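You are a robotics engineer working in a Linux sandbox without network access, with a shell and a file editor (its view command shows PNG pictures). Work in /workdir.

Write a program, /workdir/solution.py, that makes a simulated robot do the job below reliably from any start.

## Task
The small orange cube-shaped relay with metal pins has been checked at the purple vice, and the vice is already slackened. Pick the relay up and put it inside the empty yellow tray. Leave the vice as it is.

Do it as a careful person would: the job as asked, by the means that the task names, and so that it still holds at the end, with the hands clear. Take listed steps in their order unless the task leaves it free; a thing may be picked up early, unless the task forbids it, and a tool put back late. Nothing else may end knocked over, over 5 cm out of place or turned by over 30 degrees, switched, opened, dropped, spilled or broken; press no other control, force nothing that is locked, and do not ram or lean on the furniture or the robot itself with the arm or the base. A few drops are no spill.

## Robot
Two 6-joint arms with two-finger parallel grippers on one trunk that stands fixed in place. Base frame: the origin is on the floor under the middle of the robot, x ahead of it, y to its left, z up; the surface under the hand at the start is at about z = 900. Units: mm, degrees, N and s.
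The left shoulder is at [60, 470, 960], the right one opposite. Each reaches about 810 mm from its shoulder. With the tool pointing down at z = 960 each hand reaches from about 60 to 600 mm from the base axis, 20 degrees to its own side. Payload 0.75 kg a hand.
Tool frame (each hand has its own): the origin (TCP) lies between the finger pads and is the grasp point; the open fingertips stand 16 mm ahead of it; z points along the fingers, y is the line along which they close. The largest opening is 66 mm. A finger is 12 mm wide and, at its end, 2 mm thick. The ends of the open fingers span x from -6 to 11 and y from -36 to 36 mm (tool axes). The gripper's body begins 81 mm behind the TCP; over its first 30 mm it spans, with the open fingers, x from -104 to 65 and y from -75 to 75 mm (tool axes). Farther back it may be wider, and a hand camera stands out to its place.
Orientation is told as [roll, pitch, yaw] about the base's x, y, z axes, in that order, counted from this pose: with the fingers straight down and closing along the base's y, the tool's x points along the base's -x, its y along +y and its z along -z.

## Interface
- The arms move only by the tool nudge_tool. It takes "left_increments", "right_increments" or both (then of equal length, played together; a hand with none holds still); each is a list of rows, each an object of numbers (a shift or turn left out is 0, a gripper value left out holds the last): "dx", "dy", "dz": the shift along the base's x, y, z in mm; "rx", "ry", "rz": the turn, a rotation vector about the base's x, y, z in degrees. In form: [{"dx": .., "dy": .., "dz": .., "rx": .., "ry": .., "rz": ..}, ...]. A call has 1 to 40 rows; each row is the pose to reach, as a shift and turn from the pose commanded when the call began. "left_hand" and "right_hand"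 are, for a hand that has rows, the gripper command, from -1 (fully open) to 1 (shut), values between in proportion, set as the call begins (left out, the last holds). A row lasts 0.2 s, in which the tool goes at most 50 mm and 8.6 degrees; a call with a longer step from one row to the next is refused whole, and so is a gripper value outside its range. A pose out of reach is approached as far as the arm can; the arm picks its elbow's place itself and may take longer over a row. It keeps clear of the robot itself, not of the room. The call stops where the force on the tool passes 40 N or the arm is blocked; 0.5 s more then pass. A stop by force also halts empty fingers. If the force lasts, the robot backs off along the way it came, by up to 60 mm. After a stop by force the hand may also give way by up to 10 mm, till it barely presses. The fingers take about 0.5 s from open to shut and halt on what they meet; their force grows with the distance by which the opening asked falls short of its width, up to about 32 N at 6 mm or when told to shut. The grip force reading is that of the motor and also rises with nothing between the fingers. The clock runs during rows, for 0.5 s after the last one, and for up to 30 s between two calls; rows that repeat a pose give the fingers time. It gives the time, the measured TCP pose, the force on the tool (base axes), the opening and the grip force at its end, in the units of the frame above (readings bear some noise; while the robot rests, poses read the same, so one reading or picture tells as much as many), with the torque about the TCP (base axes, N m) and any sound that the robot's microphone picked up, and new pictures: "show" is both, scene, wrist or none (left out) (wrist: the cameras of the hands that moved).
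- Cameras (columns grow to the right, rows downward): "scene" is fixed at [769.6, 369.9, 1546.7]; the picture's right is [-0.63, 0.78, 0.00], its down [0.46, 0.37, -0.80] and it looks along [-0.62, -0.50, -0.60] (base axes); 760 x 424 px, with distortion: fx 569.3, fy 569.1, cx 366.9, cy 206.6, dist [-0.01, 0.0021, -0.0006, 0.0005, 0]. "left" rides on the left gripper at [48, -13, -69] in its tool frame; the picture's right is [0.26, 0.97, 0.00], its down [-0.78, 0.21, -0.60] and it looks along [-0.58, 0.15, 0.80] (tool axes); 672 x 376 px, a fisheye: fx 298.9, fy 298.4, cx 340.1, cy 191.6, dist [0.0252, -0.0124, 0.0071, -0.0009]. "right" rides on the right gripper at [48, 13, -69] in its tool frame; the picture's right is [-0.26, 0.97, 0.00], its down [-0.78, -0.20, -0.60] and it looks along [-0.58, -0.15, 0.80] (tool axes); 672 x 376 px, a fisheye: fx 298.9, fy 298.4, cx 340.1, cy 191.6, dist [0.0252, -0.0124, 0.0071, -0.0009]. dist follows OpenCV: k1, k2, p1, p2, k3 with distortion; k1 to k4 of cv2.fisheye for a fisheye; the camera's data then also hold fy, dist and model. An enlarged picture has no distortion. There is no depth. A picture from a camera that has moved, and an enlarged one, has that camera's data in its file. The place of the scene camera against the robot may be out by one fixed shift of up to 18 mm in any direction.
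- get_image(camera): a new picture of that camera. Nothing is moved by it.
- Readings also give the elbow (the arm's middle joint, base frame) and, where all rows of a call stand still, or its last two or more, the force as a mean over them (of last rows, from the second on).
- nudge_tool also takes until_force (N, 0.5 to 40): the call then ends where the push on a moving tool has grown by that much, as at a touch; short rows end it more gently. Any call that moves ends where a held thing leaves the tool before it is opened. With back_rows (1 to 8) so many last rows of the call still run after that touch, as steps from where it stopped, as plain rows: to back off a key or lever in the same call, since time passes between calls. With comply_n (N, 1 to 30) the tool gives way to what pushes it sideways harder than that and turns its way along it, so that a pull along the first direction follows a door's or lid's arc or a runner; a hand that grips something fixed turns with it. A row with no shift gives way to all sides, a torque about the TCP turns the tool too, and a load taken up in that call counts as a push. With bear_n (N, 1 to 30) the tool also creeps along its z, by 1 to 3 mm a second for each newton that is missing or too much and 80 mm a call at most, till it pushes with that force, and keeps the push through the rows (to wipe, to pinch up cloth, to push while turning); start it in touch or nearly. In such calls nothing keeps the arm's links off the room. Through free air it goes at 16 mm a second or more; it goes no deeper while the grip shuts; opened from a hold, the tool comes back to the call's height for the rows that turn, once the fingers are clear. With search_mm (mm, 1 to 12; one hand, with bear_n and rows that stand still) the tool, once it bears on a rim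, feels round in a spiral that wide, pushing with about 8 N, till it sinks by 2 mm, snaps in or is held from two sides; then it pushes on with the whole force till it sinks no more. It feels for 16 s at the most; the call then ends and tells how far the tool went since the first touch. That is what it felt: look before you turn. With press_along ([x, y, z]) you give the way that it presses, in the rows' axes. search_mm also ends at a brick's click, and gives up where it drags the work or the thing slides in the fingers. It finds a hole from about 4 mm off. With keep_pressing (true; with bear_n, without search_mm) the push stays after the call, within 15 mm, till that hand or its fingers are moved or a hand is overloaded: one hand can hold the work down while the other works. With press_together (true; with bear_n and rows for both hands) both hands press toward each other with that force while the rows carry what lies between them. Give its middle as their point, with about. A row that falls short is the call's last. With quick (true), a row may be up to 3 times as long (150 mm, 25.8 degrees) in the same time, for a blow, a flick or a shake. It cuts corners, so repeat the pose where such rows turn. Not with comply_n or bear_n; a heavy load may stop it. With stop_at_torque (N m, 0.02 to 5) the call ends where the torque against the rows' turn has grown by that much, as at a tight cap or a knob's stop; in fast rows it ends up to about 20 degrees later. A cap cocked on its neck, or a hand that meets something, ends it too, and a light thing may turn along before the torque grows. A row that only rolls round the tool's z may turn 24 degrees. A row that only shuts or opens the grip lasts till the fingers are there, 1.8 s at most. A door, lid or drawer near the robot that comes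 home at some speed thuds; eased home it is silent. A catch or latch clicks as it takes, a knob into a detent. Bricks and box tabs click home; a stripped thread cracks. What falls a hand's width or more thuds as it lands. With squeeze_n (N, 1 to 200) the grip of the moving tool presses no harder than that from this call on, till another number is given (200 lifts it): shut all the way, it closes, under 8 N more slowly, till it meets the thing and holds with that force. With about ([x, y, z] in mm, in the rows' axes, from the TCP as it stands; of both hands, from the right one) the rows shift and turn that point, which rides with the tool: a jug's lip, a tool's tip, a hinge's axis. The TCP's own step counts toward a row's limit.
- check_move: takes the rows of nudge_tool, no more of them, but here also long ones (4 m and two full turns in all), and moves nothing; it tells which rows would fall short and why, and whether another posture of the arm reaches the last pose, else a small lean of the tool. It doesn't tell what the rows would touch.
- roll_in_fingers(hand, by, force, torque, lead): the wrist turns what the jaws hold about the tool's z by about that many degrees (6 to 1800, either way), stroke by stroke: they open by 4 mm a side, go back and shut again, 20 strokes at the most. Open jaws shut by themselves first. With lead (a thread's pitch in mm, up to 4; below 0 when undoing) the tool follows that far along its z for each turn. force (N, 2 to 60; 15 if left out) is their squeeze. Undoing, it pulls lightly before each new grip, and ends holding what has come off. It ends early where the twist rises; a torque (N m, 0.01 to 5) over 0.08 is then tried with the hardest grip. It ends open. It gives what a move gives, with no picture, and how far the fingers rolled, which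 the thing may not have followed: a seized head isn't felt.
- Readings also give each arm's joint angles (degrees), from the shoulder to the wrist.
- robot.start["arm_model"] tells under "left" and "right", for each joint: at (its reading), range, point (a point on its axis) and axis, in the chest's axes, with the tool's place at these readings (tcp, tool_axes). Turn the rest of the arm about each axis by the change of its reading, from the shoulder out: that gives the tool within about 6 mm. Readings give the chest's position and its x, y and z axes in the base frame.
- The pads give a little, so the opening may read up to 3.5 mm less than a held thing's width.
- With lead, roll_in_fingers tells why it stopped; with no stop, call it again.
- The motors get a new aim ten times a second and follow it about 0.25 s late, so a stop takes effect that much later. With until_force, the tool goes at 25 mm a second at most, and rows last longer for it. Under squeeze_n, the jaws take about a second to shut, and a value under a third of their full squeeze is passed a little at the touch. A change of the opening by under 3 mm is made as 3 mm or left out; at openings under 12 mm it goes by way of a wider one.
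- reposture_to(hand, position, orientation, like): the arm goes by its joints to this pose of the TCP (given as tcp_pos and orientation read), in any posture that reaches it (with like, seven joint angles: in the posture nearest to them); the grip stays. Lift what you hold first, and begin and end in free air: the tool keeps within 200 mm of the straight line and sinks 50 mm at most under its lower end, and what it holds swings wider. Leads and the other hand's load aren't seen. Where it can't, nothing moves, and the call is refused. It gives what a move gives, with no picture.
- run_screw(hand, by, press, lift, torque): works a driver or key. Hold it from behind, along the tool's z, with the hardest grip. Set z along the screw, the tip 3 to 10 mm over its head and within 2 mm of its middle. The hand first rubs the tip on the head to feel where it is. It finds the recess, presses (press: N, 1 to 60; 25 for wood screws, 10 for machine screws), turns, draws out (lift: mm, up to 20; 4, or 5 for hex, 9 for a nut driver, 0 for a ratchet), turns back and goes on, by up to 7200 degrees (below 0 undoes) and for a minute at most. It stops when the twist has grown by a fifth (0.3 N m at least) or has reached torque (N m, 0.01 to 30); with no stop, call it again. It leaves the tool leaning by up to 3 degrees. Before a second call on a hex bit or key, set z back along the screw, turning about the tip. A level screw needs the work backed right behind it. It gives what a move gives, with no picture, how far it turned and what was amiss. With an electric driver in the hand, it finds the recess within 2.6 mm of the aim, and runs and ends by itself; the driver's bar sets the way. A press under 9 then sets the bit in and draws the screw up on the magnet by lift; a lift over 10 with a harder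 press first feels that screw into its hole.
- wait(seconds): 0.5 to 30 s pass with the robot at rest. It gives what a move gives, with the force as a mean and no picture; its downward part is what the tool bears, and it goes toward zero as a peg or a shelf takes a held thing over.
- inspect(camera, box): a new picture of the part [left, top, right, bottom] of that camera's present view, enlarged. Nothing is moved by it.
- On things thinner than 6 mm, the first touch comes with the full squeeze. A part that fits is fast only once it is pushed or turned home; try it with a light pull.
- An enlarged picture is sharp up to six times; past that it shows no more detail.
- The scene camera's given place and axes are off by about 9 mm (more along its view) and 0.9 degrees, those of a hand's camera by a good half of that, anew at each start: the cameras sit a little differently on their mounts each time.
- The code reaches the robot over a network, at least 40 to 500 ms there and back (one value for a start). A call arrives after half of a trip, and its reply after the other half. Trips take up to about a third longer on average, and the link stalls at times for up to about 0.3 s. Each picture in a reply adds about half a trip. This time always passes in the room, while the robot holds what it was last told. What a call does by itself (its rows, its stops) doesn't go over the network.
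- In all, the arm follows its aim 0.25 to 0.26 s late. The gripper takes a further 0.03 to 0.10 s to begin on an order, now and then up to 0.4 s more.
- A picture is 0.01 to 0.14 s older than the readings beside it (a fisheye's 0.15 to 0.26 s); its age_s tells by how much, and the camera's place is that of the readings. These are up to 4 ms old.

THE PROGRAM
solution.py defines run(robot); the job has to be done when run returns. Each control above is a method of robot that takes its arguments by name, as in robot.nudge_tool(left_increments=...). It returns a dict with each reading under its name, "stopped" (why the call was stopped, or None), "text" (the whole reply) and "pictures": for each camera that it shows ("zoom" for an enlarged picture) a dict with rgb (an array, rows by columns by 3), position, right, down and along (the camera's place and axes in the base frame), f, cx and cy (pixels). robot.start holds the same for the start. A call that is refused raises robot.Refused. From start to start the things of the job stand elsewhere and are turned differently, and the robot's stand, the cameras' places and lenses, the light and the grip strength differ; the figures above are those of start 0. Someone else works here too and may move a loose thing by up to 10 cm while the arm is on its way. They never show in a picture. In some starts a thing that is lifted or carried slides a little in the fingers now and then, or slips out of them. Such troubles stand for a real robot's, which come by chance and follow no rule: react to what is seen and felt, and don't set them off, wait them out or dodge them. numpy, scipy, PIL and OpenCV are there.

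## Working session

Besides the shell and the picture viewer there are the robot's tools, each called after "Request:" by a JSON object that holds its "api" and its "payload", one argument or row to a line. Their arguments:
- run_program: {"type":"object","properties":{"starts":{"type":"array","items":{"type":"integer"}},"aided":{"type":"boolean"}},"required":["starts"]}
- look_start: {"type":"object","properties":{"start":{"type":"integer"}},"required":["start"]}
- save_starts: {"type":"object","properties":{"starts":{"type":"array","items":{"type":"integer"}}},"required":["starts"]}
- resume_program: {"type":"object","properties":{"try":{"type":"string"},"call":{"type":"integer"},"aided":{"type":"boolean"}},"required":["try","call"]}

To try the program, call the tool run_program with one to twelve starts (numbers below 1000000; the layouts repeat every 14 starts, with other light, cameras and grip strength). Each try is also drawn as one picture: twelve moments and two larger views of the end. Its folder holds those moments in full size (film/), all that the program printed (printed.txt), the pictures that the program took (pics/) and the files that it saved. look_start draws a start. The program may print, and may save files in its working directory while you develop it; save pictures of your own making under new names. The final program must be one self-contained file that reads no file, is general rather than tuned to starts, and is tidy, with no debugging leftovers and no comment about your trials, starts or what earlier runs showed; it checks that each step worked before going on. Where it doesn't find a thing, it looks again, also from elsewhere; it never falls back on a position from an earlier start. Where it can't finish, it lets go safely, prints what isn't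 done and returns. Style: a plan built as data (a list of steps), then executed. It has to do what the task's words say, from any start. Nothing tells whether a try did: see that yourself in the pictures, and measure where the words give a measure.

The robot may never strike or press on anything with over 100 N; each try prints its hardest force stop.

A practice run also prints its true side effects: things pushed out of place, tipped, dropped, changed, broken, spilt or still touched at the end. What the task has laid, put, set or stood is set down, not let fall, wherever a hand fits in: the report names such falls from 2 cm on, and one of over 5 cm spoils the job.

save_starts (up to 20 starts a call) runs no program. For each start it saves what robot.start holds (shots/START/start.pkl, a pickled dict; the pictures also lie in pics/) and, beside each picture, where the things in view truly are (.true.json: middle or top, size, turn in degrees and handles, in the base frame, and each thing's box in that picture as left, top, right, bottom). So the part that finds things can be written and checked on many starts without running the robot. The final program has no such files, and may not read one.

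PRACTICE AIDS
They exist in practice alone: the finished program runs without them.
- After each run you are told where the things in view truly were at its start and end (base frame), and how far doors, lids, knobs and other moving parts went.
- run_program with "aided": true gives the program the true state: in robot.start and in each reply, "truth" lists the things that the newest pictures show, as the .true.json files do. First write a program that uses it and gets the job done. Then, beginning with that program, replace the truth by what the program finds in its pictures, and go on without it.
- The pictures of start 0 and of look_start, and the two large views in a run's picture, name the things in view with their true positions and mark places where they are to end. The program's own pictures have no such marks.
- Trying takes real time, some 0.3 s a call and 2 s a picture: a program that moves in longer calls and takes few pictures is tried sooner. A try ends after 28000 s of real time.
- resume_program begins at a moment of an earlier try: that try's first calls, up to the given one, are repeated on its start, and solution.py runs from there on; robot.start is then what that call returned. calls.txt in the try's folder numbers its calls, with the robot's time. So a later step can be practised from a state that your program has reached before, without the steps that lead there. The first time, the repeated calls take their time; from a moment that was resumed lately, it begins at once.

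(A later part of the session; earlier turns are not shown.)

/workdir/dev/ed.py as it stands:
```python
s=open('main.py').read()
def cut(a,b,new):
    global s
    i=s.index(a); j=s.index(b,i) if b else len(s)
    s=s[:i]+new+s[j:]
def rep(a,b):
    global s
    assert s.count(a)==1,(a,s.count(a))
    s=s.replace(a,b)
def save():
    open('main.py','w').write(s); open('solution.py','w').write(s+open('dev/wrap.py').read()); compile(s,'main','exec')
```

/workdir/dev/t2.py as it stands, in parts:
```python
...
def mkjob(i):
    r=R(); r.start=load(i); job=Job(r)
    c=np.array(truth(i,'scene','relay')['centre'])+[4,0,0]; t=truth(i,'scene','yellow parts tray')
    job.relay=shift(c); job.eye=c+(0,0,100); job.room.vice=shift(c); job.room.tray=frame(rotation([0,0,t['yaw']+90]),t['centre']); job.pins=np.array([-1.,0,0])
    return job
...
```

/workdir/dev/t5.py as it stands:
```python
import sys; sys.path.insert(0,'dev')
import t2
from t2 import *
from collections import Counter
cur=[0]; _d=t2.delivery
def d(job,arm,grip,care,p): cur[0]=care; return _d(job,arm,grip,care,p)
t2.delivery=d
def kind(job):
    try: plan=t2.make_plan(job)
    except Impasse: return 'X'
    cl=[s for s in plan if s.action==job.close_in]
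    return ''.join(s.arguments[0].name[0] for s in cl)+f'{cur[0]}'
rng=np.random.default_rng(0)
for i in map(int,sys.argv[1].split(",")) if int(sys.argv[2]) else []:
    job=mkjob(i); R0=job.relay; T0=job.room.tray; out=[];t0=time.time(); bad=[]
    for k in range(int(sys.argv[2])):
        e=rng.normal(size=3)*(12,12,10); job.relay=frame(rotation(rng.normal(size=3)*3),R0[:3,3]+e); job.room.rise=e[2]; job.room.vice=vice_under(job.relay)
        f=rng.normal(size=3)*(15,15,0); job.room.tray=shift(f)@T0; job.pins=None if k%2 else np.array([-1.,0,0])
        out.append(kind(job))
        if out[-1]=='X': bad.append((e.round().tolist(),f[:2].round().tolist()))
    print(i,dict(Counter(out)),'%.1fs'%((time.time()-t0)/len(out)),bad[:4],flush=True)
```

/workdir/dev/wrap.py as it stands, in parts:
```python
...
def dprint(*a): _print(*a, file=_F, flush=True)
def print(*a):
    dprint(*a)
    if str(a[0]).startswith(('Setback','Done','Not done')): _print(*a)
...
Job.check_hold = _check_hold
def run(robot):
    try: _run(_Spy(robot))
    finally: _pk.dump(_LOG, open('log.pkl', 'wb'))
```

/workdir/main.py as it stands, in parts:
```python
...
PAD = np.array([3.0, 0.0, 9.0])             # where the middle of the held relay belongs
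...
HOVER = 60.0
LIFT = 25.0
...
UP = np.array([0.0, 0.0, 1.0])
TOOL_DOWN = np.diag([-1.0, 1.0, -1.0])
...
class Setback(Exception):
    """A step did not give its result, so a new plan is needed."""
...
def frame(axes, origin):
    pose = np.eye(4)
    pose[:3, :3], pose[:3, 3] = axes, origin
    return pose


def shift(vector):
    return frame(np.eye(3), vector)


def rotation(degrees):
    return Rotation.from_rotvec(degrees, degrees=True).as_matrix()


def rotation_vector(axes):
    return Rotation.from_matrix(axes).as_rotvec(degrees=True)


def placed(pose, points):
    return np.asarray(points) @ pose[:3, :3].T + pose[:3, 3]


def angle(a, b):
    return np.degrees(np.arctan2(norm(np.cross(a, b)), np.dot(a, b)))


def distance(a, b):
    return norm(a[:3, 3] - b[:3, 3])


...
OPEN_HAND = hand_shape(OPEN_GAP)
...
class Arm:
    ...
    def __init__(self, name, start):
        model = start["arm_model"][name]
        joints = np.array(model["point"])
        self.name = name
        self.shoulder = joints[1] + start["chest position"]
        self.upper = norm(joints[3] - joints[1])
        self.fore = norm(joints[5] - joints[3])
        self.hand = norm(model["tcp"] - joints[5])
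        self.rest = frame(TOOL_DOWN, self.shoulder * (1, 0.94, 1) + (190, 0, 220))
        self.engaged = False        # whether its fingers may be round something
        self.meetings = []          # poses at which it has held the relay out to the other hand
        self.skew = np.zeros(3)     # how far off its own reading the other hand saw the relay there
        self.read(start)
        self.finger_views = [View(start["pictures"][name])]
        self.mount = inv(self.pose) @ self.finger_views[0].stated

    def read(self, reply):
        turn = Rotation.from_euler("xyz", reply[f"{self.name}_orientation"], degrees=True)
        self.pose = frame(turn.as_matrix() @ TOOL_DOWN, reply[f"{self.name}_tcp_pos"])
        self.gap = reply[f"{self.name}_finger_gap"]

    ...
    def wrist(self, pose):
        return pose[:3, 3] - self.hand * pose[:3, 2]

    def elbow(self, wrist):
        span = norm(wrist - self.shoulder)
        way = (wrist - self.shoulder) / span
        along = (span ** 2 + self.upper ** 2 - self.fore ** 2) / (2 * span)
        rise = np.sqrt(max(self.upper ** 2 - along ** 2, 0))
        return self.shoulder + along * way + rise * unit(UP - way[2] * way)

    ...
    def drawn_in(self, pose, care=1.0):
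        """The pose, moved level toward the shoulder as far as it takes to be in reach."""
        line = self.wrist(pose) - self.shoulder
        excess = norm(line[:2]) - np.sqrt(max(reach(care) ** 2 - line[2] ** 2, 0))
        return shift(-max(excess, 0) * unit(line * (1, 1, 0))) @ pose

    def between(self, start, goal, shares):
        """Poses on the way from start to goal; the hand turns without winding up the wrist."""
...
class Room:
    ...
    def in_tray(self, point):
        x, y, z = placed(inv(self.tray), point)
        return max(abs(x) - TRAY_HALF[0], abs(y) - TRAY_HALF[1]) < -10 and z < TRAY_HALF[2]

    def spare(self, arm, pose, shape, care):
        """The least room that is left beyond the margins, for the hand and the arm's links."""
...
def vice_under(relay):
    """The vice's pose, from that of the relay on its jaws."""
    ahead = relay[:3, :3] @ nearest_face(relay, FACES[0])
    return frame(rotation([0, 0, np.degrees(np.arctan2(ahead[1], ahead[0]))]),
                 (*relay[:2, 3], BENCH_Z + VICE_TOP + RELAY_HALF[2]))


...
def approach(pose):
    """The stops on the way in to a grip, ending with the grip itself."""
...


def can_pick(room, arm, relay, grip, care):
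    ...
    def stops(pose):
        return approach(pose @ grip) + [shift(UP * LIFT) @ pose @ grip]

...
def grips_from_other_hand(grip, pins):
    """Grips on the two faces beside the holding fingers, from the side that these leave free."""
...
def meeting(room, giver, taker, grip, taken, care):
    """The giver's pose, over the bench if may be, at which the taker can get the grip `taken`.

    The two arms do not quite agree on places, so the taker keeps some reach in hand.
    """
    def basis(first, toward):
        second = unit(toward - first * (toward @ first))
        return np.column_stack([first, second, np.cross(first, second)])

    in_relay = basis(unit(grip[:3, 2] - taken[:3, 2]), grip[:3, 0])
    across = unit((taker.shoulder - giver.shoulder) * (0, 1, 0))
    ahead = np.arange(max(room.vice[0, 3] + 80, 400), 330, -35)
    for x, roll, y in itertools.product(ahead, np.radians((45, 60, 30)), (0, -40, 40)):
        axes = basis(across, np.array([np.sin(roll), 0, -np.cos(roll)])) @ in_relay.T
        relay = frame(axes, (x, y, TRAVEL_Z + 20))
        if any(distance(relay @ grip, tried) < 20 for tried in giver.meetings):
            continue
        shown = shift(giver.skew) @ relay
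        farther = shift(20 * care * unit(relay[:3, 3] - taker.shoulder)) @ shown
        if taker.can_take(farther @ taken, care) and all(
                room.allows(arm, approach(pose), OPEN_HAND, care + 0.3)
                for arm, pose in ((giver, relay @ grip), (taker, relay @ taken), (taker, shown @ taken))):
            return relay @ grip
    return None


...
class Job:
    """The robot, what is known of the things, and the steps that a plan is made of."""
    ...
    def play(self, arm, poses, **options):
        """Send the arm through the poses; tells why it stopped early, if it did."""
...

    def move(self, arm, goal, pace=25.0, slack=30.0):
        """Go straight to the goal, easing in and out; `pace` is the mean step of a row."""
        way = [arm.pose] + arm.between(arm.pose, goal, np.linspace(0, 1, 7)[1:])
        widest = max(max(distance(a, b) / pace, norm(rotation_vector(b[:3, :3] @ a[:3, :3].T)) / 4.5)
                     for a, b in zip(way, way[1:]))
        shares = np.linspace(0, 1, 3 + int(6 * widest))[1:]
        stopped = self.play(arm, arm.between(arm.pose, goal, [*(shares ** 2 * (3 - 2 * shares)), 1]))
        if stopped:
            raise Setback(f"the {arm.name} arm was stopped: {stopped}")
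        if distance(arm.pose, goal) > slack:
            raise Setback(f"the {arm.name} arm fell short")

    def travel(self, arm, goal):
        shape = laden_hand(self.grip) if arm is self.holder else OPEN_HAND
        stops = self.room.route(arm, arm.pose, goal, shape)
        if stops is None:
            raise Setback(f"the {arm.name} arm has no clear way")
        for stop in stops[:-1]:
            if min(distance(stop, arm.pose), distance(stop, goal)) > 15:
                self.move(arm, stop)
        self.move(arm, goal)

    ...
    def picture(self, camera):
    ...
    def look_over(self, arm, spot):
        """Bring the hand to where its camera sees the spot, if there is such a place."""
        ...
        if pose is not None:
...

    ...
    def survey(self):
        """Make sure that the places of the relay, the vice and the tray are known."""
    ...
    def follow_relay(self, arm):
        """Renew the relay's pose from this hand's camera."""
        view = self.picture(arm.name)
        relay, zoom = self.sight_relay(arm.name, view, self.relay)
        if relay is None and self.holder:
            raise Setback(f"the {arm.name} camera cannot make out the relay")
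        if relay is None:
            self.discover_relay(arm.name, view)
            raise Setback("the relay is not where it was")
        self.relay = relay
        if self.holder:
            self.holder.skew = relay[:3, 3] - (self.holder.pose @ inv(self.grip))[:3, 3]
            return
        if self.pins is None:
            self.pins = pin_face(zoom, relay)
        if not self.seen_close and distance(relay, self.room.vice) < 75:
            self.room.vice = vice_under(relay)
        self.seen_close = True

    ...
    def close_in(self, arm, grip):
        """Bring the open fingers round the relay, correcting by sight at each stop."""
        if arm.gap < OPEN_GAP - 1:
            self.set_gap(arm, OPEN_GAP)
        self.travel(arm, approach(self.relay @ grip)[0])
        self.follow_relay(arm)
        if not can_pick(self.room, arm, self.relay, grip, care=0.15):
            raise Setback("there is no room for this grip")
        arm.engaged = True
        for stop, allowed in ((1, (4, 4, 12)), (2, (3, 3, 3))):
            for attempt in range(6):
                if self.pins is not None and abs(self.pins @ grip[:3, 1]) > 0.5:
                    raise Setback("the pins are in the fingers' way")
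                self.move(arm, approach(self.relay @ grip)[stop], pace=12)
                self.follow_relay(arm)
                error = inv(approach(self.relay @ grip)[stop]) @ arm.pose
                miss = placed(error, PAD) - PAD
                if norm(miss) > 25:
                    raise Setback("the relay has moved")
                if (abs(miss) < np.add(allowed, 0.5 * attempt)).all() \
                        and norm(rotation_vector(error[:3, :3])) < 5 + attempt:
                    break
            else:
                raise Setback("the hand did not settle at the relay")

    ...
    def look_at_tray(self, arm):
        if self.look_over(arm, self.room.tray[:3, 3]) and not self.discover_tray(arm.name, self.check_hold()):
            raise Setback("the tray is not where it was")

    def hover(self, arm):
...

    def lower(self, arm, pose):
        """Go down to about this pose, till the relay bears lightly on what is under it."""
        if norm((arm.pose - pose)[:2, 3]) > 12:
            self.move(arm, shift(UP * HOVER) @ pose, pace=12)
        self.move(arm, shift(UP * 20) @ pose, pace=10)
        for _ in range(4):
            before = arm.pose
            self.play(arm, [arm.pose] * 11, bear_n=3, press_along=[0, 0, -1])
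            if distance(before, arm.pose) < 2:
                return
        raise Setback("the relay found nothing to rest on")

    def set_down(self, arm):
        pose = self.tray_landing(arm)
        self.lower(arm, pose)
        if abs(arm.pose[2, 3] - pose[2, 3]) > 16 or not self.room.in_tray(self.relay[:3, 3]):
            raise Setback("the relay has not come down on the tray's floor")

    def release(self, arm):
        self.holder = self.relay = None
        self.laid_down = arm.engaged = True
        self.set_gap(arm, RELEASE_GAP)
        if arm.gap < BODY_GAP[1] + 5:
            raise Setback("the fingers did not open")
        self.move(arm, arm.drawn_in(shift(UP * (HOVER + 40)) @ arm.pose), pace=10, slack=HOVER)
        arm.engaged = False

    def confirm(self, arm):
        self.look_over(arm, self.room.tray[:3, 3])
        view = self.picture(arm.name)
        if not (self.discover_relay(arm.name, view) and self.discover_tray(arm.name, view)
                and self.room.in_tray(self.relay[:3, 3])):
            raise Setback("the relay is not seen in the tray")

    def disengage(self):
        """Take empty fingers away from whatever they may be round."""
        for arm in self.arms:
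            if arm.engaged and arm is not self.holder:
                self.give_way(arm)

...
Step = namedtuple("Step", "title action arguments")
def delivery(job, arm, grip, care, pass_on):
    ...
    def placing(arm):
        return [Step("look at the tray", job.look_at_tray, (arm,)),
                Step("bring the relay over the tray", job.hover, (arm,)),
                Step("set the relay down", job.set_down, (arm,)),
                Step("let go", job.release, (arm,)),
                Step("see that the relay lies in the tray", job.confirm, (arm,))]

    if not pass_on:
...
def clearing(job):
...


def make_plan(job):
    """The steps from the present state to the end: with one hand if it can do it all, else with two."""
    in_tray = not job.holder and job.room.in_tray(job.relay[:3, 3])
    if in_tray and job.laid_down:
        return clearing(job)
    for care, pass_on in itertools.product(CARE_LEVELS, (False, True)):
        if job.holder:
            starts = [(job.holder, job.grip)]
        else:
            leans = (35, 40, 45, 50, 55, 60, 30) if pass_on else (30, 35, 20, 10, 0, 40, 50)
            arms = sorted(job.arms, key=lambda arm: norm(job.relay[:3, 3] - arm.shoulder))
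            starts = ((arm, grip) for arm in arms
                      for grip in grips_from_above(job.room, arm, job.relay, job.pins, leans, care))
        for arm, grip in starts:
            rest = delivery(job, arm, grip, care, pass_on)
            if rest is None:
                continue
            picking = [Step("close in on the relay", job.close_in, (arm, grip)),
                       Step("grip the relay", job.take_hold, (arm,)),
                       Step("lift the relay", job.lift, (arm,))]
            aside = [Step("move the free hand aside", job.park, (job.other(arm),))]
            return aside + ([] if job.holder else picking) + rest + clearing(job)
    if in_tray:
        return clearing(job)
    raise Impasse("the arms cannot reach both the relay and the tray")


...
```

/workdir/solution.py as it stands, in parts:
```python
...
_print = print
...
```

```bash
cd /workdir && python3 - <<'E'
exec(open('dev/ed.py').read())
cut('    def move(self, arm, goal', '    def travel(', '''    def move(self, arm, *stops, pace=25.0, slack=30.0):
        """Go straight from stop to stop, easing in and out; `pace` is the mean step of a row."""
        poses = []
        for start, goal in zip((arm.pose, *stops), stops):
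            way = [start] + arm.between(start, goal, np.linspace(0, 1, 7)[1:])
            widest = max(max(distance(a, b) / pace, norm(rotation_vector(b[:3, :3] @ a[:3, :3].T)) / 4.5)
                         for a, b in zip(way, way[1:]))
            shares = np.linspace(0, 1, 3 + int(6 * widest))[1:]
            poses += arm.between(start, goal, [*(shares ** 2 * (3 - 2 * shares)), 1])
        stopped = self.play(arm, poses)
        if stopped:
            raise Setback(f"the {arm.name} arm was stopped: {stopped}")
        if distance(arm.pose, stops[-1]) > slack:
            raise Setback(f"the {arm.name} arm fell short")

''')
rep('''        """Bring the open fingers round the relay, correcting by sight at each stop."""
''','''        """Bring the open fingers round the relay, correcting by sight at each stop.

        The joints' friction swallows small steps, so a miss is made good by backing
        up to the stop before and making the same stroke again.
        """
''')
rep('''                self.move(arm, approach(self.relay @ grip)[stop], pace=12)
''','''                self.move(arm, *approach(self.relay @ grip)[stop - (attempt > 0):stop + 1], pace=12)
''')
rep("((1, (4, 4, 12)), (2, (3, 3, 3)))","((1, (6, 6, 12)), (2, (3, 3, 3)))")
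rep("shift(20 * care * unit","shift(35 * care * unit")
rep("arm.drawn_in(shift(UP * (HOVER + 40)) @ arm.pose), pace=10","arm.drawn_in(shift(UP * (HOVER + 40)) @ arm.pose, care=0), pace=10")
rep('''        self.look_over(arm, self.room.tray[:3, 3])
        view = self.picture(arm.name)
        if not (self''','''        view = self.picture(arm.name)
        if not (self''')
save()
w=open('dev/wrap.py').read()
if 'miss' not in w:
    w=w.replace("def run(robot):\n","""_ci = Job.close_in; _G=[None]
def _close_in(self, arm, grip):
    _G[0]=grip; _ci(self, arm, grip)
Job.close_in=_close_in
_fr = Job.follow_relay
def _follow(self, arm):
    _fr(self, arm); e=inv(self.relay @ _G[0]) @ arm.pose
    dprint('      miss', (placed(e, PAD)-PAD).round(1), rotation_vector(e[:3,:3]).round(1))
Job.follow_relay=_follow
def run(robot):
""")
    open('dev/wrap.py','w').write(w)
save()
E
python3 dev/t5.py 3,4,7,8,11,12,13 8
```

```text
3 {'lr1.0': 8} 0.3s []
4 {'lr1.0': 8} 0.0s []
7 {'lr1.0': 8} 0.1s []
8 {'lr1.0': 7, 'l1.0': 1} 0.3s []
11 {'lr1.0': 7, 'l1.0': 1} 0.1s []
12 {'lr1.0': 8} 0.0s []
13 {'lr1.0': 8} 0.0s []
```

Request:
{"api": "run_program", "payload": {
  "starts": [68,74,38,36,27,61]
}}

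```text
start 68: the program ran to its end; ended at 98 s after 52 calls; force stops 0; side effects: none; picture: runs/011_start68/film.png
truly, at the start (base frame, mm): relay middle [482.0, 130.0, 1064.0], turned -90.0 degrees; yellow parts tray middle [592.0, -157.0, 918.0], turned 130.0 degrees; vice screw bar middle [400.0, 125.0, 952.0], turned to 720.0 degrees (shut 0.0, open 200.0); vice jaw middle [511.0, 125.0, 977.0], slid to 12.0 (shut 0.0, open 80.0); wide tape roll middle [601.0, 393.0, 946.0], turned -90.0 degrees; thread die middle [544.0, 615.0, 904.0], turned -90.0 degrees; bent steel pipe middle [545.0, 299.0, 909.0], turned -90.0 degrees; tap wrench middle [587.0, 612.0, 919.0], turned -60.0 degrees; long screw middle [545.0, 257.0, 903.0], turned -32.0 degrees
truly, at the end (base frame, mm): relay middle [568.0, -177.0, 922.0], turned -149.0 degrees; yellow parts tray middle [592.0, -157.0, 918.0], turned 130.0 degrees; vice screw bar middle [400.0, 125.0, 952.0], turned to 720.0 degrees (shut 0.0, open 200.0); wide tape roll middle [601.0, 393.0, 946.0], turned -90.0 degrees; bent steel pipe middle [545.0, 299.0, 909.0], turned -90.0 degrees
truly, parts that move: vice screw bar turns from 0 (shut) to 200 (open) degrees: 720 at the start, 720 to 720 on the way, 720 at the end; vice jaw slides from 0 (shut) to 80 (open) mm: 12 at the start, 12 to 12 on the way, 12 at the end
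Done: the relay lies in the yellow tray.

start 74: the program ran to its end; ended at 116 s after 67 calls; force stops 0; side effects: none; picture: runs/011_start74/film.png
truly, at the start (base frame, mm): relay middle [482.0, 30.0, 1064.0], turned -90.0 degrees; yellow parts tray middle [595.0, -257.0, 918.0], turned -65.0 degrees; vice screw bar middle [400.0, 25.0, 952.0], turned to 720.0 degrees (shut 0.0, open 200.0); thread die middle [544.0, 515.0, 904.0], turned -90.0 degrees; drill bit middle [506.0, 630.0, 902.0], turned 6.0 degrees; drill bit middle [505.0, 636.0, 902.0], turned 6.0 degrees; drill bit middle [503.0, 643.0, 902.0], turned 6.0 degrees; drill bit middle [502.0, 650.0, 902.0], turned 6.0 degrees; tap wrench middle [587.0, 512.0, 919.0], turned -60.0 degrees; drill bit middle [501.0, 656.0, 902.0], turned 6.0 degrees; drill bit middle [500.0, 663.0, 902.0], turned 6.0 degrees; drill bit middle [499.0, 669.0, 902.0], turned 6.0 degrees; vice jaw middle [511.0, 25.0, 977.0], slid to 12.0 (shut 0.0, open 80.0); plastic offcut middle [560.0, 631.0, 902.0], turned -122.0 degrees; wide tape roll middle [601.0, 293.0, 946.0], turned -90.0 degrees; bent steel pipe middle [545.0, 199.0, 909.0], turned -90.0 degrees
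truly, at the end (base frame, mm): relay middle [594.0, -256.0, 922.0], turned -163.0 degrees; yellow parts tray middle [595.0, -257.0, 918.0], turned -65.0 degrees; thread die middle [544.0, 515.0, 904.0], turned -90.0 degrees; drill bit middle [506.0, 630.0, 902.0], turned 6.0 degrees; drill bit middle [505.0, 636.0, 902.0], turned 6.0 degrees; drill bit middle [503.0, 643.0, 902.0], turned 6.0 degrees; drill bit middle [502.0, 650.0, 902.0], turned 6.0 degrees
truly, parts that move: vice screw bar turns from 0 (shut) to 200 (open) degrees: 720 at the start, 720 to 720 on the way, 720 at the end; vice jaw slides from 0 (shut) to 80 (open) mm: 12 at the start, 12 to 12 on the way, 12 at the end
Setback: there is no room for this grip
Done: the relay lies in the yellow tray.

start 38: the program ran to its end; ended at 79 s after 39 calls; force stops 0; side effects: none; picture: runs/011_start38/film.png
truly, at the start (base frame, mm): relay middle [332.0, 180.0, 1064.0], turned -90.0 degrees; yellow parts tray middle [427.0, -122.0, 918.0], turned 55.0 degrees; vice jaw middle [361.0, 175.0, 977.0], slid to 12.0 (shut 0.0, open 80.0); vice screw bar middle [250.0, 175.0, 952.0], turned to 720.0 degrees (shut 0.0, open 200.0); long screw middle [396.0, 307.0, 903.0], turned -32.0 degrees; bent steel pipe middle [395.0, 349.0, 909.0], turned -90.0 degrees; plastic plug middle [478.0, 299.0, 903.0], turned -90.0 degrees; steel pin middle [479.0, 333.0, 905.0], turned 7.0 degrees; wide tape roll middle [451.0, 443.0, 946.0], turned -90.0 degrees; rubber pad middle [574.0, 376.0, 908.0], turned -72.0 degrees; small pulley middle [645.0, 240.0, 910.0], turned -90.0 degrees
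truly, at the end (base frame, mm): relay middle [405.0, -102.0, 917.0], turned -127.0 degrees; yellow parts tray middle [427.0, -122.0, 918.0], turned 55.0 degrees; wide tape roll middle [451.0, 443.0, 946.0], turned -90.0 degrees; bent steel pipe middle [395.0, 349.0, 909.0], turned -90.0 degrees; vice screw bar middle [250.0, 175.0, 952.0], turned to 720.0 degrees (shut 0.0, open 200.0); vice jaw middle [361.0, 175.0, 977.0], slid to 12.0 (shut 0.0, open 80.0); steel pin middle [479.0, 333.0, 905.0], turned 7.0 degrees; thread die middle [394.0, 665.0, 904.0], turned -90.0 degrees; tap wrench middle [437.0, 662.0, 919.0], turned -60.0 degrees; tin can middle [549.0, 576.0, 967.0], turned -90.0 degrees; rubber pad middle [574.0, 376.0, 908.0], turned -72.0 degrees
truly, parts that move: vice jaw slides from 0 (shut) to 80 (open) mm: 12 at the start, 12 to 12 on the way, 12 at the end; vice screw bar turns from 0 (shut) to 200 (open) degrees: 720 at the start, 720 to 720 on the way, 720 at the end
Setback: the relay is not seen in the tray
Done: the relay lies in the yellow tray.

start 36: the program ran to its end; ended at 104 s after 51 calls; force stops 0; side effects: none; picture: runs/011_start36/film.png
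truly, at the start (base frame, mm): relay middle [382.0, 130.0, 1064.0], turned -90.0 degrees; yellow parts tray middle [444.0, -93.0, 918.0], turned 91.0 degrees; vice screw bar middle [300.0, 125.0, 952.0], turned to 720.0 degrees (shut 0.0, open 200.0); vice jaw middle [411.0, 125.0, 977.0], slid to 12.0 (shut 0.0, open 80.0); long screw middle [445.0, 257.0, 903.0], turned -32.0 degrees; bent steel pipe middle [445.0, 299.0, 909.0], turned -90.0 degrees; plastic plug middle [528.0, 249.0, 903.0], turned -90.0 degrees; steel pin middle [529.0, 283.0, 905.0], turned 7.0 degrees; wide tape roll middle [501.0, 393.0, 946.0], turned -90.0 degrees
truly, at the end (base frame, mm): relay middle [446.0, -92.0, 922.0], turned -140.0 degrees; yellow parts tray middle [444.0, -93.0, 918.0], turned 92.0 degrees; wide tape roll middle [501.0, 393.0, 946.0], turned -90.0 degrees; bent steel pipe middle [445.0, 299.0, 909.0], turned -90.0 degrees; thread die middle [444.0, 615.0, 904.0], turned -90.0 degrees; tap wrench middle [487.0, 612.0, 919.0], turned -60.0 degrees; long screw middle [445.0, 257.0, 903.0], turned -32.0 degrees; vice screw bar middle [300.0, 125.0, 952.0], turned to 720.0 degrees (shut 0.0, open 200.0); vice jaw middle [411.0, 125.0, 977.0], slid to 12.0 (shut 0.0, open 80.0); tin can middle [599.0, 526.0, 967.0], turned -90.0 degrees; drill bit middle [406.0, 730.0, 902.0], turned 6.0 degrees; steel pin middle [529.0, 283.0, 905.0], turned 7.0 degrees; drill bit middle [404.0, 736.0, 902.0], turned 6.0 degrees; drill bit middle [403.0, 743.0, 902.0], turned 6.0 degrees; drill bit middle [402.0, 750.0, 902.0], turned 6.0 degrees
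truly, parts that move: vice screw bar turns from 0 (shut) to 200 (open) degrees: 720 at the start, 720 to 720 on the way, 720 at the end; vice jaw slides from 0 (shut) to 80 (open) mm: 12 at the start, 12 to 12 on the way, 12 at the end
Done: the relay lies in the yellow tray.

start 27: the program ran to its end; ended at 106 s after 54 calls; force stops 0; side effects: none; picture: runs/011_start27/film.png
truly, at the start (base frame, mm): relay middle [332.0, 80.0, 1064.0], turned -90.0 degrees; yellow parts tray middle [415.0, -231.0, 918.0], turned -174.0 degrees; wide tape roll middle [451.0, 343.0, 946.0], turned -90.0 degrees; thread die middle [394.0, 565.0, 904.0], turned -90.0 degrees; tap wrench middle [437.0, 562.0, 919.0], turned -60.0 degrees; tin can middle [549.0, 476.0, 967.0], turned -90.0 degrees; welding rod stub middle [544.0, 475.0, 941.0], turned -81.0 degrees; welding rod stub middle [559.0, 477.0, 942.0], turned -85.0 degrees; vice jaw middle [361.0, 75.0, 977.0], slid to 12.0 (shut 0.0, open 80.0); drill bit middle [356.0, 680.0, 902.0], turned 6.0 degrees; drill bit middle [354.0, 686.0, 902.0], turned 6.0 degrees; bent steel pipe middle [395.0, 249.0, 909.0], turned -90.0 degrees; drill bit middle [353.0, 693.0, 902.0], turned 6.0 degrees; vice screw bar middle [250.0, 75.0, 952.0], turned to 720.0 degrees (shut 0.0, open 200.0); drill bit middle [352.0, 700.0, 902.0], turned 6.0 degrees; plastic offcut middle [410.0, 681.0, 902.0], turned -122.0 degrees
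truly, at the end (base frame, mm): relay middle [407.0, -224.0, 922.0], turned -144.0 degrees; yellow parts tray middle [415.0, -231.0, 918.0], turned -174.0 degrees; wide tape roll middle [451.0, 343.0, 946.0], turned -90.0 degrees; tap wrench middle [437.0, 562.0, 919.0], turned -60.0 degrees; tin can middle [549.0, 476.0, 967.0], turned -90.0 degrees; welding rod stub middle [544.0, 475.0, 941.0], turned -81.0 degrees; welding rod stub middle [559.0, 477.0, 942.0], turned -85.0 degrees; steel shim middle [536.0, 580.0, 901.0], turned -66.0 degrees; vice screw bar middle [250.0, 75.0, 952.0], turned to 720.0 degrees (shut 0.0, open 200.0); vice jaw middle [361.0, 75.0, 977.0], slid to 12.0 (shut 0.0, open 80.0); plastic plug middle [478.0, 199.0, 903.0], turned -90.0 degrees
truly, parts that move: vice jaw slides from 0 (shut) to 80 (open) mm: 12 at the start, 12 to 12 on the way, 12 at the end; vice screw bar turns from 0 (shut) to 200 (open) degrees: 720 at the start, 720 to 720 on the way, 720 at the end
Done: the relay lies in the yellow tray.

start 61: the program ran to its end; ended at 98 s after 50 calls; force stops 0; side effects: none; picture: runs/011_start61/film.png
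truly, at the start (base frame, mm): relay middle [382.0, 630.0, 1064.0], turned -90.0 degrees; yellow parts tray middle [477.0, 342.0, 918.0], turned -82.0 degrees; vice screw bar middle [300.0, 625.0, 952.0], turned to 720.0 degrees (shut 0.0, open 200.0); vice jaw middle [411.0, 625.0, 977.0], slid to 12.0 (shut 0.0, open 80.0)
truly, at the end (base frame, mm): relay middle [461.0, 329.0, 917.0], turned -93.0 degrees; yellow parts tray middle [475.0, 343.0, 918.0], turned -82.0 degrees; vice screw bar middle [300.0, 625.0, 952.0], turned to 720.0 degrees (shut 0.0, open 200.0); vice jaw middle [411.0, 625.0, 977.0], slid to 12.0 (shut 0.0, open 80.0)
truly, parts that move: vice screw bar turns from 0 (shut) to 200 (open) degrees: 720 at the start, 720 to 720 on the way, 720 at the end; vice jaw slides from 0 (shut) to 80 (open) mm: 12 at the start, 12 to 12 on the way, 12 at the end
Setback: the relay found nothing to rest on
Done: the relay lies in the yellow tray.
```

```bash
cd /workdir && for r in 68 74 38 36 27 61; do echo == $r; grep -E '^close in|miss|^Setback' runs/011_start$r/dev.txt | cut -c1-150; done; sed -n '/^bring the relay over/,$p' runs/011_start61/dev.txt | cut -c1-170; sed -n '/^let go/,$p' runs/011_start38/dev.txt | cut -c1-170; sed -n '/^hold the relay out/,/^Setback/p' runs/011_start74/dev.txt | cut -c1-170 | head -12
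```

```text
== 68
close in on the relay
      miss [  41.1  -26.7 -105.6] [-0.8  4.3  2.9]
      miss [  7.1  -1.7 -42.1] [-0.   0.4  0.2]
      miss [-6.   3.6 -7.3] [ 0.3 -0.9 -1.3]
      miss [1.8 1.7 1.6] [-1.   0.5  0.5]
close in with the other hand
      miss [  50.6    5.2 -114.4] [2.3 0.7 3.1]
      miss [  1.8  -3.  -42.8] [-0.5 -1.1 -1.5]
      miss [-1.2 -0.5 -0.1] [-0.9  0.2 -0.6]
== 74
close in on the relay
      miss [  49.3   10.1 -105.7] [-1.9  9.1 -4.3]
      miss [ -1.8  -3.1 -46.9] [ 1.2 -0.2 -1. ]
      miss [  6.5   2.9 -45. ] [-0.5  0.2  0. ]
      miss [-4.7 -0.2  1.4] [-0.1  1.  -0.3]
      miss [0.3 0.2 0.5] [ 0.8  0.3 -0.1]
close in with the other hand
      miss [  68.4  -30.7 -111.5] [-3.6 -5.5  1.2]
Setback: there is no room for this grip
close in with the other hand
      miss [  69.4  -27.6 -117.4] [-4.1 -6.4  0.2]
      miss [  3.2   7.9 -42.1] [ 4.2 -1.1  1.7]
      miss [  6.3   0.4 -44.1] [2.4 0.3 1. ]
      miss [-0.3 -0.6  2.1] [-4.9  2.5 -1.3]
      miss [ 0.2  1.7 -0. ] [2.1 0.9 1.2]
== 38
close in on the relay
      miss [  49.5   25.7 -109.1] [-1.1  3.6  0.2]
      miss [  2.4   3.  -52.7] [ 0.6  0.2 -1. ]
      miss [-4.2 -1.1 -5.9] [ 0.3  0.9 -0.9]
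      miss [-1.   0.9  2.4] [-0.  -0.4  0.1]
Setback: the relay is not seen in the tray
== 36
close in on the relay
      miss [  37.7  -17.5 -114.2] [-1.7 -1.2  3.8]
      miss [  8.9   3.  -42.3] [ 0.6 -0.6  1.3]
      miss [-0.8  4.3 -8.1] [ 0.5 -0.1 -0.3]
      miss [-0.2 -1.  -0.8] [ 0.7  0.3 -0.2]
close in with the other hand
      miss [  13.5   15.6 -102.3] [5.1 4.6 8.3]
      miss [  6.8  -5.6 -41. ] [-0.9 -0.5 -0.3]
      miss [2.8 1.8 0.4] [0.8 1.1 0.8]
== 27
close in on the relay
      miss [ 25.3  33.9 -97.5] [-0.9  5.9 -0.9]
      miss [  3.2  -2.  -46.7] [-2.   0.8 -1.6]
      miss [-5.9 -0.1 -2.1] [ 2.6 -4.1  0.1]
      miss [ 0.1 -0.4 -0.7] [-2.4 -0.6 -0.9]
close in with the other hand
      miss [  64.1   -5.3 -106.4] [ 0.4 -6.3 -3.3]
      miss [  6.9  -2.2 -39.3] [1.  1.2 0.7]
      miss [ 2.6  0.8 -0.3] [-0.5 -1.  -0.4]
== 61
close in on the relay
      miss [  29.3  -13.9 -102.1] [-0.8  5.8  3.8]
      miss [  0.6   1.2 -45. ] [-0.1 -0.5  1.2]
      miss [-3.5 -1.9 -3. ] [1.5 1.1 0.8]
      miss [-0.9 -0.4  0.8] [-3.4 -3.8 -1.9]
Setback: the relay found nothing to rest on
bring the relay over the tray
    t=37.4 l n=9 [486.1, 323.0, 988.2] [0.1, -32.9, 1.2] F=[1, 0, 6] gap=26.7,65.9   
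      relay[34] [487.4, 323.5, 979.6] rot [0.2, 0.8, 1.4] score 0.59
      pad in relay [ 1.3 -0.1 -1.2] z [ 0.55 -0.   -0.83]
      tray[35] [459.9, 329.5, 918.0] rot [0.0, -0.0, 10.7] score 0.74
    t=42.3 l n=4 [458.2, 329.8, 970.2] [1.0, -30.7, 0.4] F=[15, -6, -1] gap=26.7,65.9   
      relay[39] [458.9, 329.9, 962.0] rot [1.0, 2.1, 1.3] score 0.61
      pad in relay [ 1.2 -0.2 -1.2] z [ 0.54 -0.   -0.84]
      tray[40] [463.9, 332.5, 918.0] rot [-0.0, -0.0, 11.9] score 0.73
set the relay down
    t=47.1 l n=5 [461.9, 330.3, 958.4] [-0.9, -33.9, 1.2] F=[0, -2, 7] gap=26.7,65.9   
    t=50.0 l n=11 [462.5, 331.4, 950.5] [-0.9, -34.3, 1.4] F=[0, -1, 6] gap=26.7,65.9 {'bear_n': 3, 'press_along': [0, 0, -1]}  
    t=53.0 l n=11 [462.4, 331.1, 942.1] [-0.8, -34.2, 1.3] F=[1, -2, 7] gap=26.7,65.9 {'bear_n': 3, 'press_along': [0, 0, -1]}  
    t=55.9 l n=11 [461.9, 331.3, 935.5] [-0.8, -34.3, 1.4] F=[1, -1, 7] gap=26.7,65.9 {'bear_n': 3, 'press_along': [0, 0, -1]}  
    t=58.9 l n=11 [462.0, 331.6, 927.3] [-0.8, -34.3, 1.3] F=[2, 0, 7] gap=26.7,65.9 {'bear_n': 3, 'press_along': [0, 0, -1]}  
Setback: the relay found nothing to rest on
move the free hand aside
look at the tray
    t=61.8 l n=11 [400.8, 366.9, 1119.9] [-0.3, -9.6, -18.4] F=[-11, 2, -10] gap=26.7,65.9   
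      relay[49] [398.8, 368.0, 1112.1] rot [4.1, 23.1, -17.5] score 0.58
      pad in relay [ 1.1 -0.3 -1.1] z [ 0.54 -0.01 -0.84]
      tray[50] [483.5, 324.3, 918.0] rot [0.0, 0.0, 10.6] score 0.74
bring the relay over the tray
    t=67.8 l n=9 [481.2, 324.7, 987.4] [0.1, -32.6, 0.8] F=[2, 0, 7] gap=26.7,65.9   
      relay[54] [482.3, 324.8, 978.7] rot [0.2, 1.0, 1.1] score 0.58
      pad in relay [ 1.2 -0.1 -1.1] z [ 0.55 -0.   -0.83]
      tray[55] [464.9, 330.7, 918.0] rot [-0.0, -0.0, 12.8] score 0.77
set the relay down
    t=72.3 l n=4 [465.5, 330.3, 971.4] [1.2, -30.9, 0.4] F=[15, -6, 0] gap=26.7,65.9   
    t=74.1 l n=5 [463.0, 330.3, 953.0] [-0.8, -33.6, 1.4] F=[6, -4, 4] gap=26.7,65.9   
    t=77.0 l n=11 [462.7, 330.6, 943.3] [-1.1, -34.2, 1.5] F=[-1, -1, 7] gap=26.7,65.9 {'bear_n': 3, 'press_along': [0, 0, -1]}  
    t=80.0 l n=11 [463.3, 330.3, 935.3] [-1.1, -34.3, 1.5] F=[0, -2, 7] gap=26.7,65.9 {'bear_n': 3, 'press_along': [0, 0, -1]}  
    t=82.9 l n=11 [463.2, 330.5, 927.3] [-1.1, -34.3, 1.6] F=[1, -2, 7] gap=26.7,65.9 {'bear_n': 3, 'press_along': [0, 0, -1]}  
    t=85.9 l n=11 [464.0, 330.3, 925.7] [-1.3, -34.7, 1.6] F=[2, -2, 10] gap=26.7,65.9 {'bear_n': 3, 'press_along': [0, 0, -1]}  
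let go
    t=87.7 l n=4 [463.7, 330.5, 924.3] [-1.3, -34.5, 1.8] F=[0, -1, 6] gap=45.8,65.9 {'left_hand': -0.39393939393939403}  
    t=91.1 l n=13 [462.8, 330.9, 1005.6] [0.0, -32.5, 1.1] F=[3, -1, -8] gap=45.8,65.9   
see that the relay lies in the tray
      relay[66] [462.2, 321.1, 918.3] rot [-5.1, -0.0, 0.9] score 0.67
      tray[67] [475.6, 334.9, 918.0] rot [-0.0, 0.0, 12.6] score 0.75
clear the left hand away
    t=97.9 l n=14 [255.5, 441.4, 1191.8] [-0.6, -0.6, 0.5] F=[2, -1, -7] gap=45.8,65.9   
clear the right hand away
Done: the relay lies in the yellow tray.
let go
    t=61.7 l n=4 [403.9, -110.6, 927.5] [-0.8, -38.9, -37.4] F=[4, -9, 4] gap=45.8,65.9 {'left_hand': -0.39393939393939403}  
    t=65.2 l n=13 [405.9, -111.7, 1032.0] [-1.0, -39.1, -36.9] F=[-7, 15, -4] gap=45.8,65.9   
see that the relay lies in the tray
      relay[45] None score 0.69
Setback: the relay is not seen in the tray
      relay[48] [398.9, -97.4, 927.5] rot [0.5, 2.1, -35.9] score 0.62
      tray[50] [412.1, -106.9, 918.0] rot [0.0, -0.0, 144.8] score 0.65
clear the left hand away
    t=73.3 l n=7 [380.5, -60.1, 1105.4] [-0.1, -37.7, -37.5] F=[13, -26, 9] gap=45.8,65.9   
    t=78.9 l n=23 [249.4, 449.8, 1203.5] [-0.9, -1.1, 0.3] F=[4, -2, -4] gap=45.8,65.9   
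clear the right hand away
Done: the relay lies in the yellow tray.
hold the relay out to the other hand
    t=36.8 l n=22 [511.6, 7.3, 1148.9] [64.1, -54.1, -140.2] F=[-20, 12, -6] gap=26.8,66.0   
      relay[34] [516.2, 0.6, 1145.1] rot [8.3, -43.3, -82.9] score 0.73
      pad in relay [ 0.2 -0.3 -1. ] z [ 0.73 -0.03 -0.68]
close in with the other hand
    t=42.5 r n=20 [461.6, -104.0, 1149.6] [73.3, -36.9, -6.8] F=[-14, -8, -4] gap=26.8,66.0   
      offset [ 0.25  3.   -6.  ]
      relay[38] [528.4, 20.1, 1172.3] rot [3.3, -46.4, -78.8] score 0.54
      miss [  68.4  -30.7 -111.5] [-3.6 -5.5  1.2]
Setback: there is no room for this grip
hold the relay out to the other hand
    t=50.6 l n=4 [495.8, -33.4, 1146.5] [65.4, -54.1, -142.4] F=[-17, 16, -5] gap=26.8,66.0   
```

```bash
cd /workdir && python3 dev/show.py 011_start38:45 && cat dev/show.py && cat > dev/t7.py <<'E'
import sys; sys.path.insert(0,'dev')
from t2 import *
job=mkjob(4); L,Rr=job.arms
relayL=frame(rotation([8.3,-43.3,-82.9]),[516.2,0.6,1145.1]); seen=frame(rotation([3.3,-46.4,-78.8]),[528.4,20.1,1172.3])
job.room.vice=vice_under(frame(rotation([2.9,-9,-3.2]),[487.6,12.4,1088]))
turn=Rotation.from_euler('xyz',[64.1,-54.1,-140.2],degrees=True).as_matrix()@TOOL_DOWN
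grip=inv(relayL)@frame(turn,[511.6,7.3,1148.9])
for taken in grips_from_other_hand(grip,np.array([-1.,0,0])):
  for rel in (relayL,seen):
    for pose in approach(rel@taken)+[shift(UP*LIFT)@rel@taken]:
        w=Rr.wrist(pose); f=w-Rr.elbow(w); h=np.cross(f,pose[:3,2])
        print(round(norm(w-Rr.shoulder)), round(angle(f,pose[:3,2])), round(angle(h,pose[:3,1])), round(angle(h,np.cross(UP,w-Rr.shoulder))), round(job.room.spare(Rr,pose,OPEN_HAND,0.15)),end=' | ')
    print()
  break
E
python3 dev/t7.py
```

```text
import sys,pickle,glob
exec(open('main.py').read())
_L={}
def log(d):
    if d not in _L: _L[d]=pickle.load(open(glob.glob(f'runs/*{d}/log.pkl')[-1] if '_' not in d else f'runs/{d}/log.pkl','rb'))
    return _L[d]
def zoomview(L,i):
    j=i
    want='zoom' if L[i][0]=='relay' else None
    while not(L[j][0] in('inspect','get_image') and (L[j][0]=='inspect')==(want=='zoom')): j-=1
    p=list(L[j][2]['pictures'].values())[0]; v=View(p); v.eye=L[i][1][2]['eye']; return v
def draw(v,T,half,w=380,text='',h=None):
    im=(255*(v.rgb[:,:,::-1]/255.)**.7).astype(np.uint8).copy()
    if T is not None:
        C=placed(T,CORNERS*half)
        for a in range(8):
            for d in(1,2,4):
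                if a&d==0: cv2.polylines(im,[v.pixels(np.linspace(C[a],C[a|d],8)).round().astype(np.int32)],False,(255,200,0),2,cv2.LINE_AA)
    s=w/max(im.shape[:2]); im=cv2.resize(im,None,fx=s,fy=s,interpolation=cv2.INTER_AREA); h=h or w
    out=np.zeros((h,w,3),np.uint8); im=im[:h,:w]; out[:im.shape[0],:im.shape[1]]=im; cv2.putText(out,text,(3,16),0,.5,(255,255,255),1); return out
def sheet(ims,n=4,name='dev/z.png'):
    while len(ims)%n: ims.append(np.zeros_like(ims[0]))
    cv2.imwrite(name,np.vstack([np.hstack(ims[k:k+n]) for k in range(0,len(ims),n)]))
if __name__=='__main__':
    ims=[]
    for a in sys.argv[1:]:
        d,ids=a.split(':'); L=log(d)
        for i in map(int,ids.split(',')):
            v=zoomview(L,i); b=L[i][1][3]
            ims.append(draw(v,b and b[1],RELAY_HALF if L[i][0]=='relay' else TRAY_HALF,text=f'{d} {i} {b and round(b[0],2)}',h=300))
    sheet(ims)
460 46 39 81 84 | 511 43 31 75 66 | 540 41 25 71 49 | 552 42 18 66 63 | 
519 51 16 61 112 | 565 51 7 55 98 | 589 52 0 50 67 | 602 58 8 45 89 | 
```

View /workdir/dev/z.png

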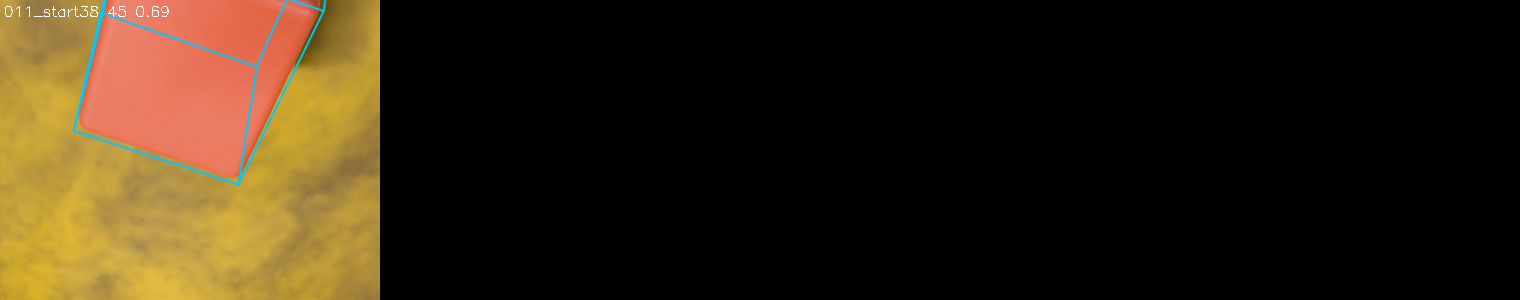

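```bash
cd /workdir && python3 - <<'E'
exec(open('dev/ed.py').read())
rep("[shift(UP * LIFT) @ pose @ grip]","[shift(UP * LIFT * care) @ pose @ grip]")
rep("self.skew = np.zeros(3)     #","self.skew = np.eye(4)       #")
rep("shown = shift(giver.skew) @ relay","shown = relay @ giver.skew")
rep("self.holder.skew = relay[:3, 3] - (self.holder.pose @ inv(self.grip))[:3, 3]","self.holder.skew = self.grip @ inv(self.holder.pose) @ relay")
cut('    def lower(self','    def set_down(','''    def lower(self, arm, pose):
        """Go down to about this pose, till the relay bears lightly on what is under it."""
        if norm((arm.pose - pose)[:2, 3]) > 12:
            self.move(arm, shift(UP * HOVER) @ pose, pace=12)
        self.move(arm, shift(UP * 20) @ pose, pace=10)
        for _ in range(8):
            before = arm.pose
            self.play(arm, [arm.pose] * 11, bear_n=3, press_along=[0, 0, -1])
            if distance(before, arm.pose) < 2:
                return
            if arm.pose[2, 3] < pose[2, 3] - 25:
                break
        raise Setback("the relay found nothing to rest on")

''')
cut('    def confirm(self','    def disengage(','''    def confirm(self):
        self.survey()
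        if not self.room.in_tray(self.relay[:3, 3]):
            raise Setback("the relay is not in the tray")

''')
rep('''                Step("let go", job.release, (arm,)),
                Step("see that the relay lies in the tray", job.confirm, (arm,))]
''','''                Step("let go", job.release, (arm,))]
''')
rep('''            return aside + ([] if job.holder else picking) + rest + clearing(job)
''','''            checking = [Step("see that the relay lies in the tray", job.confirm, ())]
            return aside + ([] if job.holder else picking) + rest + clearing(job) + checking
''')
save()
E
grep -n "def make_plan" -A32 main.py
```

```text
1064:def make_plan(job):
1065-    """The steps from the present state to the end: with one hand if it can do it all, else with two."""
1066-    in_tray = not job.holder and job.room.in_tray(job.relay[:3, 3])
1067-    if in_tray and job.laid_down:
1068-        return clearing(job)
1069-    for care, pass_on in itertools.product(CARE_LEVELS, (False, True)):
1070-        if job.holder:
1071-            starts = [(job.holder, job.grip)]
1072-        else:
1073-            leans = (35, 40, 45, 50, 55, 60, 30) if pass_on else (30, 35, 20, 10, 0, 40, 50)
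1074-            arms = sorted(job.arms, key=lambda arm: norm(job.relay[:3, 3] - arm.shoulder))
1075-            starts = ((arm, grip) for arm in arms
1076-                      for grip in grips_from_above(job.room, arm, job.relay, job.pins, leans, care))
1077-        for arm, grip in starts:
1078-            rest = delivery(job, arm, grip, care, pass_on)
1079-            if rest is None:
1080-                continue
1081-            picking = [Step("close in on the relay", job.close_in, (arm, grip)),
1082-                       Step("grip the relay", job.take_hold, (arm,)),
1083-                       Step("lift the relay", job.lift, (arm,))]
1084-            aside = [Step("move the free hand aside", job.park, (job.other(arm),))]
1085-            checking = [Step("see that the relay lies in the tray", job.confirm, ())]
1086-            return aside + ([] if job.holder else picking) + rest + clearing(job) + checking
1087-    if in_tray:
1088-        return clearing(job)
1089-    raise Impasse("the arms cannot reach both the relay and the tray")
1090-
1091-
1092-def retreat_plan(job):
1093-    return [Step("take the empty fingers away", job.disengage, ()),
1094-            Step("set the relay down safely", job.put_aside, ())] + clearing(job)
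1095-
1096-
```

```bash
cd /workdir && cat > dev/trouble.py <<'E'

# ---- development: troubles made on purpose
_rng=[None]; _T={}
_play=Job.play
def _tplay(self, arm, poses, **o):
    if _T.get('kind')=='drop' and self.holder is arm and not o and len(poses)>3:
        _T['n']-=1
        if _T['n']==0:
            k=int(_rng[0].integers(2,len(poses)))
            _play(self, arm, poses[:k])
            _print('forced drop at', self.relay[:3,3].round(), _STEP[0]); dprint('forced drop')
            r=self.robot.nudge_tool(**{f'{arm.name}_increments':[{}]*2, f'{arm.name}_hand':-0.2})
            for a in self.arms: a.read(r)
            return _play(self, arm, poses[k:], **{f'{arm.name}_hand':1.0})
    return _play(self, arm, poses, **o)
Job.play=_tplay
_STEP=['']
def execute(plan):
    for step in plan:
        print(step.title); _STEP[0]=step.title
        step.action(*step.arguments)
_sv=Job.survey
def _survey(self):
    _sv(self)
    if _rng[0] is None:
        _rng[0]=np.random.default_rng(int(abs(self.relay[:3,3]).sum()*1000)+_SEED)
        _T['kind']=_KINDS[_rng[0].integers(len(_KINDS))]; _T['n']=int(_rng[0].choice(_DROPS))
        v=rotation([0,0,_rng[0].uniform(0,360)])@[100,0,0]
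        if _T['kind']=='tray': self.room.tray=shift(v)@self.room.tray; self.last_places['tray']=self.room.tray[:3,3]
        if _T['kind']=='relay': self.relay=shift(v)@self.relay; self.last_places['relay']=self.relay[:3,3]
        _print('trouble',_T,v.round())
Job.survey=_survey
E
cat >> dev/ed.py <<'E'
def trouble(kinds,drops=(1,2,3),seed=0):
    save(); open('solution.py','a').write(f"\n_KINDS={kinds!r}; _DROPS={drops!r}; _SEED={seed}\n"+open('dev/trouble.py').read())
E
python3 - <<'E'
exec(open('dev/ed.py').read())
trouble(['drop'],(2,2,3,3,4))
E
```

```text
(no output)
```

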